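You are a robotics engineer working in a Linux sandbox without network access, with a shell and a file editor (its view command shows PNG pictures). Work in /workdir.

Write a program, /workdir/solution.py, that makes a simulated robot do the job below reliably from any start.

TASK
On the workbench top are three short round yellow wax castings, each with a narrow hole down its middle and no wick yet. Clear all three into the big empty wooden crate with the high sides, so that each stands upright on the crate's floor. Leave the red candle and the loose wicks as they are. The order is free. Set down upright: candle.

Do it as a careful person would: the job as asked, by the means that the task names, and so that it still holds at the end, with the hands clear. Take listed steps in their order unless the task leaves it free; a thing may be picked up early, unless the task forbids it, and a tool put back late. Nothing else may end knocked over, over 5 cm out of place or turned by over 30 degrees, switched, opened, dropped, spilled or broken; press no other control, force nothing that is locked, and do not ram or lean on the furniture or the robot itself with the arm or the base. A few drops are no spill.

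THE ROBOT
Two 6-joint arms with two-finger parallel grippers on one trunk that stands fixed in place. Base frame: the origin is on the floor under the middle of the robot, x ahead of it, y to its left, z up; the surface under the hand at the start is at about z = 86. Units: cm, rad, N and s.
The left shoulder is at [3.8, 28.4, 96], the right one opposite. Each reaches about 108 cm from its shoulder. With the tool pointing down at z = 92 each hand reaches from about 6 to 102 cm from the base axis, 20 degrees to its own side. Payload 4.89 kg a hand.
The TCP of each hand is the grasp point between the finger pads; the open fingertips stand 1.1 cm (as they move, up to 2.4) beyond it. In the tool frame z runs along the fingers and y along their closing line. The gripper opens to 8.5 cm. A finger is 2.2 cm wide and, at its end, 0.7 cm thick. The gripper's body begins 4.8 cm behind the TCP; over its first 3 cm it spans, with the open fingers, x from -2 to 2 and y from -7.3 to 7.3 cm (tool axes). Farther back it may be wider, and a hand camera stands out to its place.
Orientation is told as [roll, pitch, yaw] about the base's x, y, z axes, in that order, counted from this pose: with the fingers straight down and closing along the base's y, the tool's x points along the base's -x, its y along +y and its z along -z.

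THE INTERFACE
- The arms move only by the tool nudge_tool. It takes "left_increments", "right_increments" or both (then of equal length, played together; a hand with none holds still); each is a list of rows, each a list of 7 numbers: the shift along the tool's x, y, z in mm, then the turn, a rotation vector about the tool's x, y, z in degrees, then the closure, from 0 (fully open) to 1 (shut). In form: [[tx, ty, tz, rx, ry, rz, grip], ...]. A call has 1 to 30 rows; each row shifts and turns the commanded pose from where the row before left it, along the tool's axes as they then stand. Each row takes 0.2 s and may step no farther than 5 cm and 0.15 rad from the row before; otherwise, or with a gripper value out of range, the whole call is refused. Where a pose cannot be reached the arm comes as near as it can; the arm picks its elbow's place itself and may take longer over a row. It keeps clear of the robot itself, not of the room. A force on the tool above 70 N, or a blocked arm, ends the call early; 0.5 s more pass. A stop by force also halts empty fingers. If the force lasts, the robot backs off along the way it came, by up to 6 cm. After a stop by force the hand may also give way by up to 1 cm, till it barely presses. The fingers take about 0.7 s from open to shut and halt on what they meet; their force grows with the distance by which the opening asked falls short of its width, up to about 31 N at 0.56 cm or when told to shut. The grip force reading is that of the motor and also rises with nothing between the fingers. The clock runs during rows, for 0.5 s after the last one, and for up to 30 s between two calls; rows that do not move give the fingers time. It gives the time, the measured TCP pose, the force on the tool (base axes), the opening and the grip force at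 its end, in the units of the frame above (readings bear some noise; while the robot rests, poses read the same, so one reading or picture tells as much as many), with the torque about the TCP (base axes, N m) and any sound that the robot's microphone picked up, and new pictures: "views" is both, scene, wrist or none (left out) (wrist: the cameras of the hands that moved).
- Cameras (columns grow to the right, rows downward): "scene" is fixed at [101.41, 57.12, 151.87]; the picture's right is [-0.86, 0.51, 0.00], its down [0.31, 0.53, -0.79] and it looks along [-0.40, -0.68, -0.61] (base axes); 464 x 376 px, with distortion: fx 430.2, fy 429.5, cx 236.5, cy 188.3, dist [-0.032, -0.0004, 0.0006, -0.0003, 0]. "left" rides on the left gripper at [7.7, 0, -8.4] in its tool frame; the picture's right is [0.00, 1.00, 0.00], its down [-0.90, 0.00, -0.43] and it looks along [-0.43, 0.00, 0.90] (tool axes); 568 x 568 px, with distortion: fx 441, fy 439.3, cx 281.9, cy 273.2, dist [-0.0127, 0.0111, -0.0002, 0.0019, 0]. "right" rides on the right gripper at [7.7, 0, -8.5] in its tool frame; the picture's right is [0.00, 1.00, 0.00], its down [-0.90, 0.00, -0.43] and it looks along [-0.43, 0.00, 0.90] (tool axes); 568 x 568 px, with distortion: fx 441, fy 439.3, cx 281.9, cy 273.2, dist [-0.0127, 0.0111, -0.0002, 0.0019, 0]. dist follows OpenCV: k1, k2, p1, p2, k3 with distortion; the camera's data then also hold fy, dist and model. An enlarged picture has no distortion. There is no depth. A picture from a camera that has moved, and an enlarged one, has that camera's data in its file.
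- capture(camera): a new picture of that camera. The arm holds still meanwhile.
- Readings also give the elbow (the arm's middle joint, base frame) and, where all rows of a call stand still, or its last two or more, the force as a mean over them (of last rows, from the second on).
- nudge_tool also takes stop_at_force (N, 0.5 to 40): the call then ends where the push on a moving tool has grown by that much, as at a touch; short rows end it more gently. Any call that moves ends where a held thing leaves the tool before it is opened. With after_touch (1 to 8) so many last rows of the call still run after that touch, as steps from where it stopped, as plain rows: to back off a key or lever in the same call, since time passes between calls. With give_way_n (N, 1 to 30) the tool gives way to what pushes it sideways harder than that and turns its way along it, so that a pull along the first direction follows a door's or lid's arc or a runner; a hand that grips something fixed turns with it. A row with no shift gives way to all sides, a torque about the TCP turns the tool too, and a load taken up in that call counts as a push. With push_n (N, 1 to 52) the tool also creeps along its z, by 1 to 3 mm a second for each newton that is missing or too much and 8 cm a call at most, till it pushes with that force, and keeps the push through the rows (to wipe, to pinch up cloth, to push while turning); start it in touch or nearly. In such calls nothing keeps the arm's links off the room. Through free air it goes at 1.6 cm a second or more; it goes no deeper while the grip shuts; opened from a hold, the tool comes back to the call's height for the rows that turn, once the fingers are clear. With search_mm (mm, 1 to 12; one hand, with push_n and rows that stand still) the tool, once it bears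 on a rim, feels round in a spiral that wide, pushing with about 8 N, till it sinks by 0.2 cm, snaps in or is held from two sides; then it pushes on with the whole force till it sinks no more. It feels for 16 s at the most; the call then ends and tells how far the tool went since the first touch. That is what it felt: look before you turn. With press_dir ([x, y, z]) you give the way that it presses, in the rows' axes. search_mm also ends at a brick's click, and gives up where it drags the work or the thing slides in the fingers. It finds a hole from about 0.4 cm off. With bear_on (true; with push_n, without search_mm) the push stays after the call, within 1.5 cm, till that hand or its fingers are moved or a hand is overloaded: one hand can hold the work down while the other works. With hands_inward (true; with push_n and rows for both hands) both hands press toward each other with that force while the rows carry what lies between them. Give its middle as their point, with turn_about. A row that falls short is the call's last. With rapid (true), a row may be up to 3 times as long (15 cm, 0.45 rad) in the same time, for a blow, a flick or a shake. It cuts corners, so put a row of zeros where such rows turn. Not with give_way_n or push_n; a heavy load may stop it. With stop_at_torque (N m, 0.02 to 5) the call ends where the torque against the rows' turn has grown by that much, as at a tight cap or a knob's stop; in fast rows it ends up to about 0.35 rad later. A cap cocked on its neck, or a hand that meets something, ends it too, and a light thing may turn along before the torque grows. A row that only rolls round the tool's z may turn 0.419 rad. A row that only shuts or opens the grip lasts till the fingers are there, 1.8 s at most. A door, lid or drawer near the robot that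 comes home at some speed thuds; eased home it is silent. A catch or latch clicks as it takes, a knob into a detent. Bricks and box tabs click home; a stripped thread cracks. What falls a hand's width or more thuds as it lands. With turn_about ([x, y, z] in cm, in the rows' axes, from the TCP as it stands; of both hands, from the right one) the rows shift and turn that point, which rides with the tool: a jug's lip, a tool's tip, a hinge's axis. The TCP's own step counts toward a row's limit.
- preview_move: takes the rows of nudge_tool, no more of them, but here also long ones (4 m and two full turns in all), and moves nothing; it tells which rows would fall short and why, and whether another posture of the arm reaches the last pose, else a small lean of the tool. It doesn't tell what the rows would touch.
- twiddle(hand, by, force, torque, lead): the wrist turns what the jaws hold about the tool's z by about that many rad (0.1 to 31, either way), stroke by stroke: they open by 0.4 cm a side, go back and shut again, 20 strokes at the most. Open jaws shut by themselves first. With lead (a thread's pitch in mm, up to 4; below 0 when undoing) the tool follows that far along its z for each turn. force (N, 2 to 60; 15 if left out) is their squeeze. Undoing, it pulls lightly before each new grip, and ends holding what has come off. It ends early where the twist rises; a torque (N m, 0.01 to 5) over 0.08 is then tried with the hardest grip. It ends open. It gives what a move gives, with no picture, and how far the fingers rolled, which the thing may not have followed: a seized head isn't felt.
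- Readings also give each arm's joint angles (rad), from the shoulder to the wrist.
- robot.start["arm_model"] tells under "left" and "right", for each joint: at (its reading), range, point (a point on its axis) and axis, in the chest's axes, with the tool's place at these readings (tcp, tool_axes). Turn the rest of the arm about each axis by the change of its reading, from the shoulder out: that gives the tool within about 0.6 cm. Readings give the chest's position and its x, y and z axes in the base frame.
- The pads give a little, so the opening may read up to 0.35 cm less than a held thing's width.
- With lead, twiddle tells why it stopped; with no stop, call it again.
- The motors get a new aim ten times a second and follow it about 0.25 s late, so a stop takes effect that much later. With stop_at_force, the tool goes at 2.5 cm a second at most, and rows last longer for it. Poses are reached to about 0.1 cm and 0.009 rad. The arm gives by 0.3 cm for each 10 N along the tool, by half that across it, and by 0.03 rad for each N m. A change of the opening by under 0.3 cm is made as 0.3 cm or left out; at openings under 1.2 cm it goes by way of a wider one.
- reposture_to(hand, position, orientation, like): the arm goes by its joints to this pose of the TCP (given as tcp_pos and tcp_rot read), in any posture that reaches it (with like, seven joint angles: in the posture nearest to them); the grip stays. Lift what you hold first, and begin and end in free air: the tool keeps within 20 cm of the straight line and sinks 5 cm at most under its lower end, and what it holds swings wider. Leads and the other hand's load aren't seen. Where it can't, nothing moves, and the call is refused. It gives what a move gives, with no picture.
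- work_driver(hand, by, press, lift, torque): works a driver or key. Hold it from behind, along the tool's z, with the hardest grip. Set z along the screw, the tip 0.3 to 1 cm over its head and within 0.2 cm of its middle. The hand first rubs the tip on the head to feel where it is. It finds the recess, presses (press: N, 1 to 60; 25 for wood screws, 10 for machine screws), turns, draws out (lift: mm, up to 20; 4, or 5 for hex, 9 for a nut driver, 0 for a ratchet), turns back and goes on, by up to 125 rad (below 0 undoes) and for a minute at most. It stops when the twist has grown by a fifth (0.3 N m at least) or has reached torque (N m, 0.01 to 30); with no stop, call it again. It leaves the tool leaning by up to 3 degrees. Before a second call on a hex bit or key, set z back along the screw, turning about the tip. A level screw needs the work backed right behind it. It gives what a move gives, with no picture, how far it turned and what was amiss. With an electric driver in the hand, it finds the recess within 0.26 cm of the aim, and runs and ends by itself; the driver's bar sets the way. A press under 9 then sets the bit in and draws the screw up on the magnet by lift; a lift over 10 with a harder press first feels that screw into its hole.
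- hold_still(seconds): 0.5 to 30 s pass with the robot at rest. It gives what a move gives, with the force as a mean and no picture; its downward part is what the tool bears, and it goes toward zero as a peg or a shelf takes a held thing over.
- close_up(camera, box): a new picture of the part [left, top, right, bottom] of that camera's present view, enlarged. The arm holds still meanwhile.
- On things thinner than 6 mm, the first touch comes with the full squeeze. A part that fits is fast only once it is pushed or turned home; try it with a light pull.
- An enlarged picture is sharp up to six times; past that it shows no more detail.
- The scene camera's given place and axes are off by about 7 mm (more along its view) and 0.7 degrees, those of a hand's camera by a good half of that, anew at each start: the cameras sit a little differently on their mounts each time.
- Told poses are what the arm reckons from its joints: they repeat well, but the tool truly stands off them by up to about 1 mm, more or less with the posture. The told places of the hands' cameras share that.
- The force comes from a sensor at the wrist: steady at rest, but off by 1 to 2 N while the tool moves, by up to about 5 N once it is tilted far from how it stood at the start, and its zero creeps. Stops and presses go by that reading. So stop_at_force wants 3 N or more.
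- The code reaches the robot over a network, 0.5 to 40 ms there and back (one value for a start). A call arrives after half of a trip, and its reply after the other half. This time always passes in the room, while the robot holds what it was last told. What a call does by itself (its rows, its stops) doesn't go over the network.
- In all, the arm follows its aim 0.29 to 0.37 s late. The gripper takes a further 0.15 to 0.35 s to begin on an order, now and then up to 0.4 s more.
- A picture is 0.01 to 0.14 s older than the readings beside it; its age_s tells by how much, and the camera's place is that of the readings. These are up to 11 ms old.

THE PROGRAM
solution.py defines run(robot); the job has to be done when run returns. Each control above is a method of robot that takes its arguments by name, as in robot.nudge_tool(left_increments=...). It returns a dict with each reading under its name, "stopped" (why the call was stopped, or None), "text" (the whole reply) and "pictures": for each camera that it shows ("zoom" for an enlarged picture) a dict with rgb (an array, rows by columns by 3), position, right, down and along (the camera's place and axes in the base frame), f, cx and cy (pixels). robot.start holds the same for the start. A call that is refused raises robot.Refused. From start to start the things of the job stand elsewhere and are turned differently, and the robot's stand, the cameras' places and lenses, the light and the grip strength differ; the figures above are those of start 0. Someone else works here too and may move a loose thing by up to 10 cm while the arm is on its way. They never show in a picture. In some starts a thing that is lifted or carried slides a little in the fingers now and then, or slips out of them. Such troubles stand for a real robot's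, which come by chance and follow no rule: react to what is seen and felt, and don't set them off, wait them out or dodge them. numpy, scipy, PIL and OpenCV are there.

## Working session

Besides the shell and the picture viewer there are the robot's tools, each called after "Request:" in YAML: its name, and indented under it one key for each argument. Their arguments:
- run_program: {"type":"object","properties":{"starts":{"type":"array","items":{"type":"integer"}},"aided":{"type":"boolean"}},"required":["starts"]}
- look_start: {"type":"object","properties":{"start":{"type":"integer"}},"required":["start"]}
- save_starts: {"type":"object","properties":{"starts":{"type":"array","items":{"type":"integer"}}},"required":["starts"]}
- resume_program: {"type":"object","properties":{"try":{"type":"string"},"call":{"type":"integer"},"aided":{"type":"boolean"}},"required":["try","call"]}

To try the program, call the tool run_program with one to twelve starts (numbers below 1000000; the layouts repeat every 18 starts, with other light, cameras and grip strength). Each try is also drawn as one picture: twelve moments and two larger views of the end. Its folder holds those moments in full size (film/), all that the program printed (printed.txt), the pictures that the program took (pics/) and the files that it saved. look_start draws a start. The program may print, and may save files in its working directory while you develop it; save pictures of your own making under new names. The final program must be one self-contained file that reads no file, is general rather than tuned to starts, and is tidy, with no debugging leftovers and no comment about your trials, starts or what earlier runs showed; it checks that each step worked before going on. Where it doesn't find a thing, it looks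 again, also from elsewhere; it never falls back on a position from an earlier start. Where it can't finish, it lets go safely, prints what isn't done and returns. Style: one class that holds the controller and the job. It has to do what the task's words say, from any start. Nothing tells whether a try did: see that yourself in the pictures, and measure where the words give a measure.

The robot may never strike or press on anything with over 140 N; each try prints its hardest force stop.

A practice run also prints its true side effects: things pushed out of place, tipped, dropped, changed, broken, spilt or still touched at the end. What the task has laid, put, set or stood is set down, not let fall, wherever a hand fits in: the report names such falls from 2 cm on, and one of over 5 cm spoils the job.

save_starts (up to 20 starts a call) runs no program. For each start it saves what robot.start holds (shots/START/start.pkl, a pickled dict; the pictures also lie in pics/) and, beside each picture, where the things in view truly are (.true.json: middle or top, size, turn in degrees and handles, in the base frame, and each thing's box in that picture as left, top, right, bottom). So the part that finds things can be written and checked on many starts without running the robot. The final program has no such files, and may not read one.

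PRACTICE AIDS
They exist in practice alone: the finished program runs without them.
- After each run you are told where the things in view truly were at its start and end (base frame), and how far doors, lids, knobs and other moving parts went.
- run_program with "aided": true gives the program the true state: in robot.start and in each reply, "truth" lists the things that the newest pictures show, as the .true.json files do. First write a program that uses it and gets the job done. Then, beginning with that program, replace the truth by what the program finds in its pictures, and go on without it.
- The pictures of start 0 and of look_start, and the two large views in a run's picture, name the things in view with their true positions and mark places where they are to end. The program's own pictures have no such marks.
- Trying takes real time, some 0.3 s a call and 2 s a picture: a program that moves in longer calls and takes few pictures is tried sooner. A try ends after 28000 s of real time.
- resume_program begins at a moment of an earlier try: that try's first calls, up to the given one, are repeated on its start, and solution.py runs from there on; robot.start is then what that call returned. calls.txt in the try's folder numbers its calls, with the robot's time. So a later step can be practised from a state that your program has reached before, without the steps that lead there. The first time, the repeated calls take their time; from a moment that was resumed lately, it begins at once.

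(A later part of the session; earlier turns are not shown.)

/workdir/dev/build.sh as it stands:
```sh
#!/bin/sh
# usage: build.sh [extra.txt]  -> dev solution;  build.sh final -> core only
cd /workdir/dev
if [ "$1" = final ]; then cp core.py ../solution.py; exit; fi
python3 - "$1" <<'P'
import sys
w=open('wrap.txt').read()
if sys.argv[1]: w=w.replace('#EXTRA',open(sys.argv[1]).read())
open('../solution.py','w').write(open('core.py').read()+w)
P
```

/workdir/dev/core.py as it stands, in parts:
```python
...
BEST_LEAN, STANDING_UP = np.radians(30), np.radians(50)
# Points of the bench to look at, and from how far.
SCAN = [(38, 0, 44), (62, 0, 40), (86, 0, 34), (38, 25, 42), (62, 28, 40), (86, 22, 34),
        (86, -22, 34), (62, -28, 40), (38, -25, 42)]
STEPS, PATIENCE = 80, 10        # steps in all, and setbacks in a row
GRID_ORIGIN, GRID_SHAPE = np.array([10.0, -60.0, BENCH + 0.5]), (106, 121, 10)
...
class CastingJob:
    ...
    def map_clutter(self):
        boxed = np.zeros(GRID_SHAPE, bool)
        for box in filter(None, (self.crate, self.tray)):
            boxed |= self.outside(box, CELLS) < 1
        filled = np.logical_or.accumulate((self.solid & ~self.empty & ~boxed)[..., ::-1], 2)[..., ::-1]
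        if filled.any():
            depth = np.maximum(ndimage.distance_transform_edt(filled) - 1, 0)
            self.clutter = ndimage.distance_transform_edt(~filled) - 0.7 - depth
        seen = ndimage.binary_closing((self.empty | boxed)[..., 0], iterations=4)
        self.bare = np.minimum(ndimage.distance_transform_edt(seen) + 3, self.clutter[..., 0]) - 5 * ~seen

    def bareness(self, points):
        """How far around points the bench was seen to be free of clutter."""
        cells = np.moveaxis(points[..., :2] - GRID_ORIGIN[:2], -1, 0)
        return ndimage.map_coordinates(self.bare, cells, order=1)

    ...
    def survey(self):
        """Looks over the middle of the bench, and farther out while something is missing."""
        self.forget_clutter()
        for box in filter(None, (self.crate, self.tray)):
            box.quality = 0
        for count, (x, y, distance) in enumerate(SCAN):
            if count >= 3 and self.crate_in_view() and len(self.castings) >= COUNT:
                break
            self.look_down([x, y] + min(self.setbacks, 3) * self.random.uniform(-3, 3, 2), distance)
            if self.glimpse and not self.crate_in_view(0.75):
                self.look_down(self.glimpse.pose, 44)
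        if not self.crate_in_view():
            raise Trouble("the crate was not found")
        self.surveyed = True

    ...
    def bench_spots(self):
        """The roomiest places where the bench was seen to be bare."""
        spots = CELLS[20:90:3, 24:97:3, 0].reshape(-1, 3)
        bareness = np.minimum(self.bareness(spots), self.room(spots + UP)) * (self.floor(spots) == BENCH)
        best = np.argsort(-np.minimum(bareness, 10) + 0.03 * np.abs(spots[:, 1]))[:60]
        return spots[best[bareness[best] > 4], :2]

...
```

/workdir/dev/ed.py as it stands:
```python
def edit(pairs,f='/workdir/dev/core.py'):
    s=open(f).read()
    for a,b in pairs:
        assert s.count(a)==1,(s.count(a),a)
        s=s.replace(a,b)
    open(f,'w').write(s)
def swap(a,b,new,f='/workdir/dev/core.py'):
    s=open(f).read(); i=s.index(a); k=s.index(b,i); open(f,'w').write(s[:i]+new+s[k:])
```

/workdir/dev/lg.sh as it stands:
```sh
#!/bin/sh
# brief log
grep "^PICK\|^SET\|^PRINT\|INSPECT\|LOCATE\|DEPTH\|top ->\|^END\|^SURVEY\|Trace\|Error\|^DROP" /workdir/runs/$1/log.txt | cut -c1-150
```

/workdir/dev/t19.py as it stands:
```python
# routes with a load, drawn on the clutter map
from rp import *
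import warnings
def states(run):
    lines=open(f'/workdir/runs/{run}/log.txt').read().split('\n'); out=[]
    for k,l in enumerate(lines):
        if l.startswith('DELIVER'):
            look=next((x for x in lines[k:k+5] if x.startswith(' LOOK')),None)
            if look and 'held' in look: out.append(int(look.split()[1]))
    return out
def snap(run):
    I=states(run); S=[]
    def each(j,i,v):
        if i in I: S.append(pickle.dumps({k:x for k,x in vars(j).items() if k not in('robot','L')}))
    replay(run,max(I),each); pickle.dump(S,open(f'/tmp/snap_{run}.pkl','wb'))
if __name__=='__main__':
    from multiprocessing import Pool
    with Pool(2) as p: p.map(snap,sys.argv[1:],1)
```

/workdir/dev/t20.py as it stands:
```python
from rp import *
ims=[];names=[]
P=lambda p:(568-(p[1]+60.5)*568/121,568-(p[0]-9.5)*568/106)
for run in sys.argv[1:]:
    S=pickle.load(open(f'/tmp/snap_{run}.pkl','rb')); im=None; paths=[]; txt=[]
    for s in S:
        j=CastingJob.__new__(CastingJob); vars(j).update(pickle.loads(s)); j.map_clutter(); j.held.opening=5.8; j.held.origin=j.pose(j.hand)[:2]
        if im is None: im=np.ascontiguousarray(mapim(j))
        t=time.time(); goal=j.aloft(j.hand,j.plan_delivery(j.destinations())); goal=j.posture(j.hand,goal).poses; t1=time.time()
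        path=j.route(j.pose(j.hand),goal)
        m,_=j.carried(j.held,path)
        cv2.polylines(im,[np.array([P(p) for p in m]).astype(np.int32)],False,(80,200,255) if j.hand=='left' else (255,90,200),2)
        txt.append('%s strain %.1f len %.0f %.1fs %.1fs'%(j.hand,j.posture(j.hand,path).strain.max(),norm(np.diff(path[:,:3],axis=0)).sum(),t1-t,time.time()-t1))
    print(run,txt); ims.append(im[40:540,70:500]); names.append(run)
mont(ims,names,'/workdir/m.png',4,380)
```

```bash
cd /workdir/dev && for s in 36 44 48 38; do echo == $s; ./lg.sh 015_start$s | grep -v "DEPTH\|top ->" | awk '!/^INSPECT/' | uniq | cut -c1-125 | head -34; done
```

```text
== 36
SURVEY
PICK left [95.1, -4.7, 89.8, 110.0, 45.0] 5.8 merit 1.01 leeway [0.79]
DROP at [82.6, 17.7, 100.5, 114.0, 45.0]
PRINT Looking again: the casting slipped out of the fingers.
SURVEY
  LOCATE 3 ([85.9, 12.9, 88.6], [0.0, 0.0, 1.0], 0.0) [([85.9, 12.9, 88.6], 0)]
PICK left [85.8, 13.1, 89.4, 140.0, 30.0] 5.8 merit 1.5 leeway [1.57]
DROP at [45.9, 13.4, 100.2, 102.0, 30.0]
PRINT Looking again: the casting slipped out of the fingers.
SURVEY
  LOCATE 4 ([49.8, 14.9, 88.2], [-0.34, 0.94, 0.0], 0.0) [([50.0, 14.8, 88.3], 90)]
PICK left [96.8, 8.1, 89.8, 130.0, 30.0] 5.8 merit 1.24 leeway [0.53]
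SET [44.0, 0.3, 89.9, 120.0, 30.0] leeway [2.39]
PICK left [96.2, 2.5, 89.8, 140.0, 30.0] 5.8 merit 1.51 leeway [1.2]
SET [42.4, 10.3, 90.2, 80.0, 35.0] leeway [2.35]
PRINT Looking closer: no safe grip was found.
  LOCATE 4 ([49.9, 14.8, 88.2], [0.31, -0.95, 0.0], 0.0) [([50.0, 14.8, 88.3], 90)]
PRINT Looking closer: no safe grip was found.
  LOCATE 4 ([49.8, 14.8, 88.2], [-0.36, 0.93, 0.0], 0.0) [([50.0, 14.8, 88.3], 90)]
PRINT Looking closer: no safe grip was found.
  LOCATE 4 ([49.9, 14.9, 88.2], [0.33, -0.94, 0.0], 0.0) [([50.0, 14.8, 88.3], 90)]
PRINT Looking closer: no safe grip was found.
  LOCATE 4 ([50.0, 14.8, 88.2], [0.34, -0.94, 0.0], 0.0) [([50.0, 14.8, 88.3], 90)]
PRINT Looking closer: no safe grip was found.
  LOCATE 4 ([49.9, 14.7, 88.2], [0.37, -0.93, 0.0], 0.0) [([50.0, 14.8, 88.3], 90)]
PRINT Looking closer: no safe grip was found.
  LOCATE 4 ([49.9, 14.8, 88.2], [0.28, -0.96, 0.0], 0.0) [([50.0, 14.8, 88.3], 90)]
PRINT Looking closer: no safe grip was found.
  LOCATE 4 ([49.9, 14.9, 88.2], [0.32, -0.95, 0.0], 0.0) [([50.0, 14.8, 88.3], 90)]
PRINT Looking closer: no safe grip was found.
  LOCATE 4 ([49.9, 14.7, 88.2], [0.31, -0.95, 0.0], 0.0) [([50.0, 14.8, 88.3], 90)]
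PRINT Looking closer: no safe grip was found.
  LOCATE 4 ([49.9, 14.8, 88.2], [0.34, -0.94, 0.0], 0.0) [([50.0, 14.8, 88.3], 90)]
PRINT Looking closer: no safe grip was found.
== 44
SURVEY
PICK left [91.8, 8.2, 89.8, 120.0, 30.0] 5.8 merit 1.36 leeway [0.77]
DROP at [49.2, 1.2, 100.5, 109.0, 30.0]
PRINT Looking again: the casting slipped out of the fingers.
SURVEY
  LOCATE 4 ([58.0, -0.0, 88.6], [0.0, 0.0, 1.0], 0.0) [([58.0, 0.1, 88.6], 0)]
PICK right [91.4, -3.9, 89.8, 220.0, 30.0] 5.8 merit 1.27 leeway [0.75]
DROP at [43.4, 11.8, 100.2, -99.0, 30.0]
PRINT Looking again: the casting slipped out of the fingers.
SURVEY
  LOCATE 4 ([52.8, 18.4, 87.8], [0.9, 0.44, 0.0], 0.0) [([52.9, 18.4, 87.9], 90)]
PICK left [91.4, 2.2, 89.8, 200.0, 30.0] 5.8 merit 1.72 leeway [1.5]
PRINT Looking again: the casting slipped out of the fingers.
SURVEY
  LOCATE 3 ([91.6, 3.0, 89.0], [0.0, 0.0, 1.0], 0.0) [([91.6, 3.1, 89.0], 0)]
PICK left [91.5, 3.2, 89.8, 130.0, 30.0] 5.8 merit 2.02 leeway [0.99]
SET [41.5, -12.1, 89.8, 80.0, 35.0] leeway [2.22]
PICK left [53.8, 18.9, 89.1, 24.0, 40.0] 5.8 merit 0.52 leeway [0.29]
PICK left [54.3, 19.2, 88.6, 26.0, 45.0] 5.8 merit 0.7 leeway [0.3]
SET [47.2, -5.7, 90.9, 300.0, -40.0] leeway [2.14]
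  LOCATE 4 ([47.4, -6.0, 89.0], [0.0, 0.0, 1.0], 0.0) [([47.5, -6.0, 89.0], 0)]
PRINT Looking closer: no safe grip was found.
  LOCATE 4 ([58.0, -0.0, 88.6], [0.0, 0.0, 1.0], 0.0) [([58.0, 0.1, 88.6], 0)]
PRINT Looking closer: no safe grip was found.
  LOCATE 4 ([58.0, -0.0, 88.6], [0.0, 0.0, 1.0], 0.0) [([58.0, 0.1, 88.6], 0)]
  LOCATE 4 ([47.4, -6.1, 89.0], [0.0, 0.0, 1.0], 0.0) [([47.5, -6.0, 89.0], 0)]
PICK right [47.6, -6.1, 89.9, 340.0, 25.0] 5.8 merit 1.93 leeway [1.42]
SET [41.8, 3.7, 89.9, 320.0, 30.0] leeway [2.51]
PRINT Looking closer: no safe grip was found.
  LOCATE 4 ([58.1, -0.0, 88.6], [0.0, 0.0, 1.0], 0.0) [([58.0, 0.1, 88.6], 0)]
PRINT Looking closer: no safe grip was found.
  LOCATE 4 ([58.0, -0.0, 88.6], [0.0, 0.0, 1.0], 0.0) [([58.0, 0.1, 88.6], 0)]
PRINT Looking closer: no safe grip was found.
  LOCATE 4 ([58.0, -0.0, 88.6], [0.0, 0.0, 1.0], 0.0) [([58.0, 0.1, 88.6], 0)]
== 48
SURVEY
PICK left [91.5, 13.2, 90.3, 120.0, 30.0] 5.8 merit 1.28 leeway [1.0]
DROP at [46.1, 4.0, 101.3, 93.0, 33.0]
PRINT Looking again: the casting slipped out of the fingers.
SURVEY
  LOCATE 4 ([57.9, 2.2, 87.8], [-0.9, 0.43, 0.0], 0.0) [([57.8, 2.3, 87.9], 90)]
PICK right [91.1, 7.3, 89.8, 180.0, 35.0] 5.8 merit 1.36 leeway [2.09]
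SET [39.4, -6.8, 89.7, 80.0, 35.0] leeway [1.96]
PICK right [92.5, -2.0, 90.8, 170.0, 30.0] 5.8 merit 0.8 leeway [0.97]
SET [40.0, 7.0, 91.0, 80.0, 35.0] leeway [2.46]
PRINT Looking closer: no safe grip was found.
  LOCATE 4 ([57.9, 2.2, 87.8], [-0.91, 0.42, 0.0], 0.0) [([57.8, 2.3, 87.9], 90)]
PRINT Looking closer: no safe grip was found.
  LOCATE 4 ([57.8, 2.2, 87.8], [-0.89, 0.46, 0.0], 0.0) [([57.8, 2.3, 87.9], 90)]
PICK right [59.3, 1.4, 89.1, -27.0, 40.0] 5.8 merit 0.6 leeway [0.42]
SET [45.8, 9.8, 91.2, 60.0, -40.0] leeway [1.52]
  LOCATE 4 ([45.9, 10.2, 89.0], [0.0, 0.0, 1.0], 0.0) [([46.0, 10.1, 89.0], 0)]
PRINT All three castings stand upright in the crate.
END clock 213.2 cpu 23
== 38
SURVEY
PICK right [86.5, -2.6, 89.8, 230.0, 30.0] 5.8 merit 1.61 leeway [0.91]
DROP at [32.7, -0.2, 100.4, -43.0, 35.0]
PRINT Looking again: the casting slipped out of the fingers.
SURVEY
  LOCATE 3 ([34.3, 1.2, 88.2], [0.53, 0.85, 0.0], 0.0) [([34.2, 1.3, 88.3], 90)]
PICK left [86.8, 3.0, 89.8, 230.0, 30.0] 5.8 merit 1.32 leeway [0.68]
SET [28.8, -6.1, 89.7, 20.0, 30.0] leeway [1.97]
PICK left [85.1, -11.4, 89.8, 90.0, 35.0] 5.8 merit 1.21 leeway [0.88]
SET [40.6, -6.2, 89.7, 100.0, 40.0] leeway [2.2]
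PICK left [33.6, 0.2, 89.6, 58.0, 15.0] 5.8 merit 0.98 leeway [1.02]
SET [74.8, 19.3, 89.2, 280.0, 15.0] leeway [1.5]
  LOCATE 4 ([75.2, 17.9, 87.8], [-0.17, 0.99, 0.0], 0.0) [([75.0, 17.8, 87.9], 90)]
PICK left [75.1, 18.3, 89.1, 280.0, 30.0] 5.8 merit 1.43 leeway [1.34]
SET [41.9, 36.4, 89.2, 280.0, 30.0] leeway [1.53]
  LOCATE 3 ([42.2, 35.9, 87.8], [-0.19, 0.98, 0.0], 0.0) [([42.0, 35.9, 87.8], 90)]
PICK left [42.0, 36.9, 88.6, 101.0, 60.0] 5.8 merit 0.94 leeway [1.0]
SET [44.0, -0.9, 89.8, 40.0, -30.0] leeway [1.63]
  LOCATE 4 ([44.7, -0.2, 89.0], [0.0, 0.0, 1.0], 0.0) [([44.6, -0.3, 89.0], 0)]
PRINT All three castings stand upright in the crate.
END clock 275.6 cpu 25
```

```bash
cd /workdir/dev && cp core.py core_015.py && sed -i 's/if look and .held. in look: out.append(int(look.split()\[1\]))/if look and "held" in look and len(out)<1: out.append(int(look.split()[1]))/' t19.py && OMP_NUM_THREADS=1 python3 t19.py 015_start44 015_start48 013_start31 013_start33 && python3 t20.py 015_start44 015_start48 013_start31 013_start33
```

```text
015_start44 ['left strain -4.2 len 75 0.3s 0.1s']
015_start48 ['left strain -5.7 len 64 0.3s 0.1s']
013_start31 ['left strain -4.3 len 75 0.3s 0.1s']Traceback (most recent call last):
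  File "/workdir/dev/t20.py", line 9, in <module>
    t=time.time(); goal=j.aloft(j.hand,j.plan_delivery(j.destinations())); goal=j.posture(j.hand,goal).poses; t1=time.time()
                                                       ~~~~~~~~~~~~~~^^
  File "/workdir/dev/core.py", line 943, in destinations
    crate, bench = self.crate_spots(), self.bench_spots()
                   ~~~~~~~~~~~~~~~~^^
  File "/workdir/dev/core.py", line 908, in crate_spots
    pose = self.crate.pose
           ^^^^^^^^^^^^^^^
AttributeError: 'NoneType' object has no attribute 'pose'
```

View /workdir/m.png

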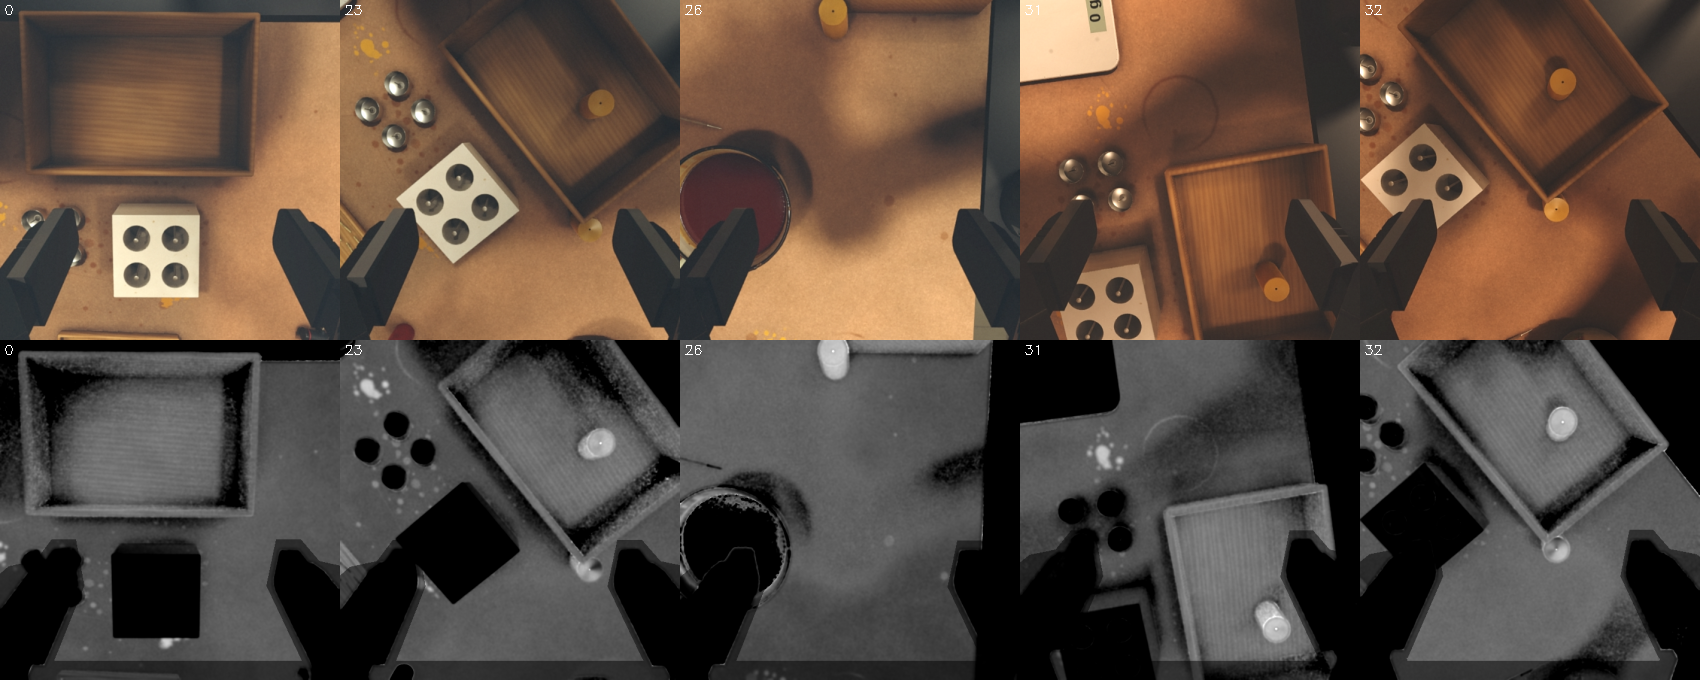

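```bash
cd /workdir/dev && python3 t20.py 015_start44 015_start48 013_start31; grep -n "  go\|DROP\|DELIVER" ../runs/015_start44/log.txt | sed -n '/DELIVER/,+5p' | head -6 | cut -c1-140
```

```text
015_start44 ['left strain -4.2 len 75 0.4s 0.1s']
015_start48 ['left strain -5.7 len 64 0.3s 0.1s']
013_start31 ['left strain -4.3 len 75 0.3s 0.1s']
43:DELIVER
44:  go left [91.7, 8.1, 100.5, 120.0, 30.0] at [91.7, 8.1, 100.5, 120.0, 30.0] F [1.3, -1.5, -2.0] op 3.69   t 24.7
47:  go left [91.7, 8.1, 100.6, 120.0, 30.0] at [91.7, 8.1, 100.5, 120.0, 30.0] F [1.3, -1.5, -2.0] op 3.69   t 24.7
48:DROP at [49.2, 1.2, 100.5, 109.0, 30.0]
49:  go left [41.1, -12.3, 100.6, 100.0, 30.0] at [49.2, 1.2, 100.5, 109.0, 30.0] F [1.7, -1.0, -1.3] op 0.0   t 31.6
52:  go left [49.2, 1.2, 100.5, 109.0, 30.0] at [49.2, 1.2, 100.5, 109.0, 30.0] F [1.7, -1.0, -1.3] op 0.0   t 31.6
```

View /workdir/m.png

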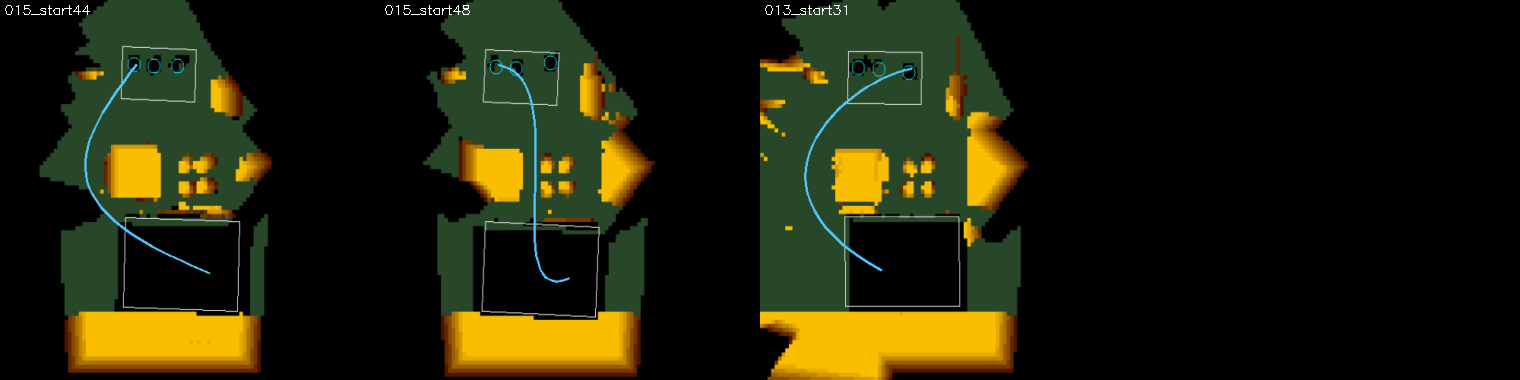

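```bash
cd /workdir/dev && python3 - <<'E'
from ed import *
edit([
("""# Points of the bench to look at, and from how far.
SCAN = [(38, 0, 44), (62, 0, 40), (86, 0, 34), (38, 25, 42), (62, 28, 40), (86, 22, 34),
        (86, -22, 34), (62, -28, 40), (38, -25, 42)]
""","""# Points of the bench to look at, and from how far: always, and while something is missing.
SCAN = [(38, 0, 44), (60, -22, 40), (62, 0, 40), (60, 26, 40), (86, 0, 34)]
SEARCH = [(86, -22, 34), (86, 22, 34), (70, 45, 42), (38, 28, 42), (38, -28, 42), (70, -45, 42)]
"""),
("""enumerate(SCAN):
            if count >= 3 and""","""enumerate(SCAN + SEARCH):
            if count >= len(SCAN) and"""),
("""        self.bare = np.minimum(ndimage.distance_transform_edt(seen) + 3, self.clutter[..., 0]) - 5 * ~seen
""","""        self.bare = np.minimum(ndimage.distance_transform_edt(seen) + 4, self.clutter[..., 0])
"""),
('"""How far around points the bench was seen to be free of clutter."""','"""How far around points the bench is free of clutter; not far where it wasn\'t seen."""'),
("best[bareness[best] > 4]","best[bareness[best] > 5]"),
])
E
python3 t20.py 015_start44 015_start48 013_start31 008_start0 009_start5; ./build.sh final
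```

```text
015_start44 ['left strain -4.2 len 78 0.4s 0.1s']
015_start48 ['left strain -5.9 len 82 0.3s 0.1s']
013_start31 ['left strain -4.3 len 75 0.3s 0.1s']
008_start0 ['left strain -0.1 len 74 0.3s 0.1s', 'right strain -0.1 len 66 0.3s 0.1s', 'right strain -0.1 len 66 0.2s 0.1s', 'left strain -0.2 len 75 0.2s 0.1s']
009_start5 ['left strain -3.1 len 78 0.1s 0.1s', 'left strain -1.0 len 87 0.1s 0.1s', 'left strain 0.0 len 89 0.1s 0.1s']
```

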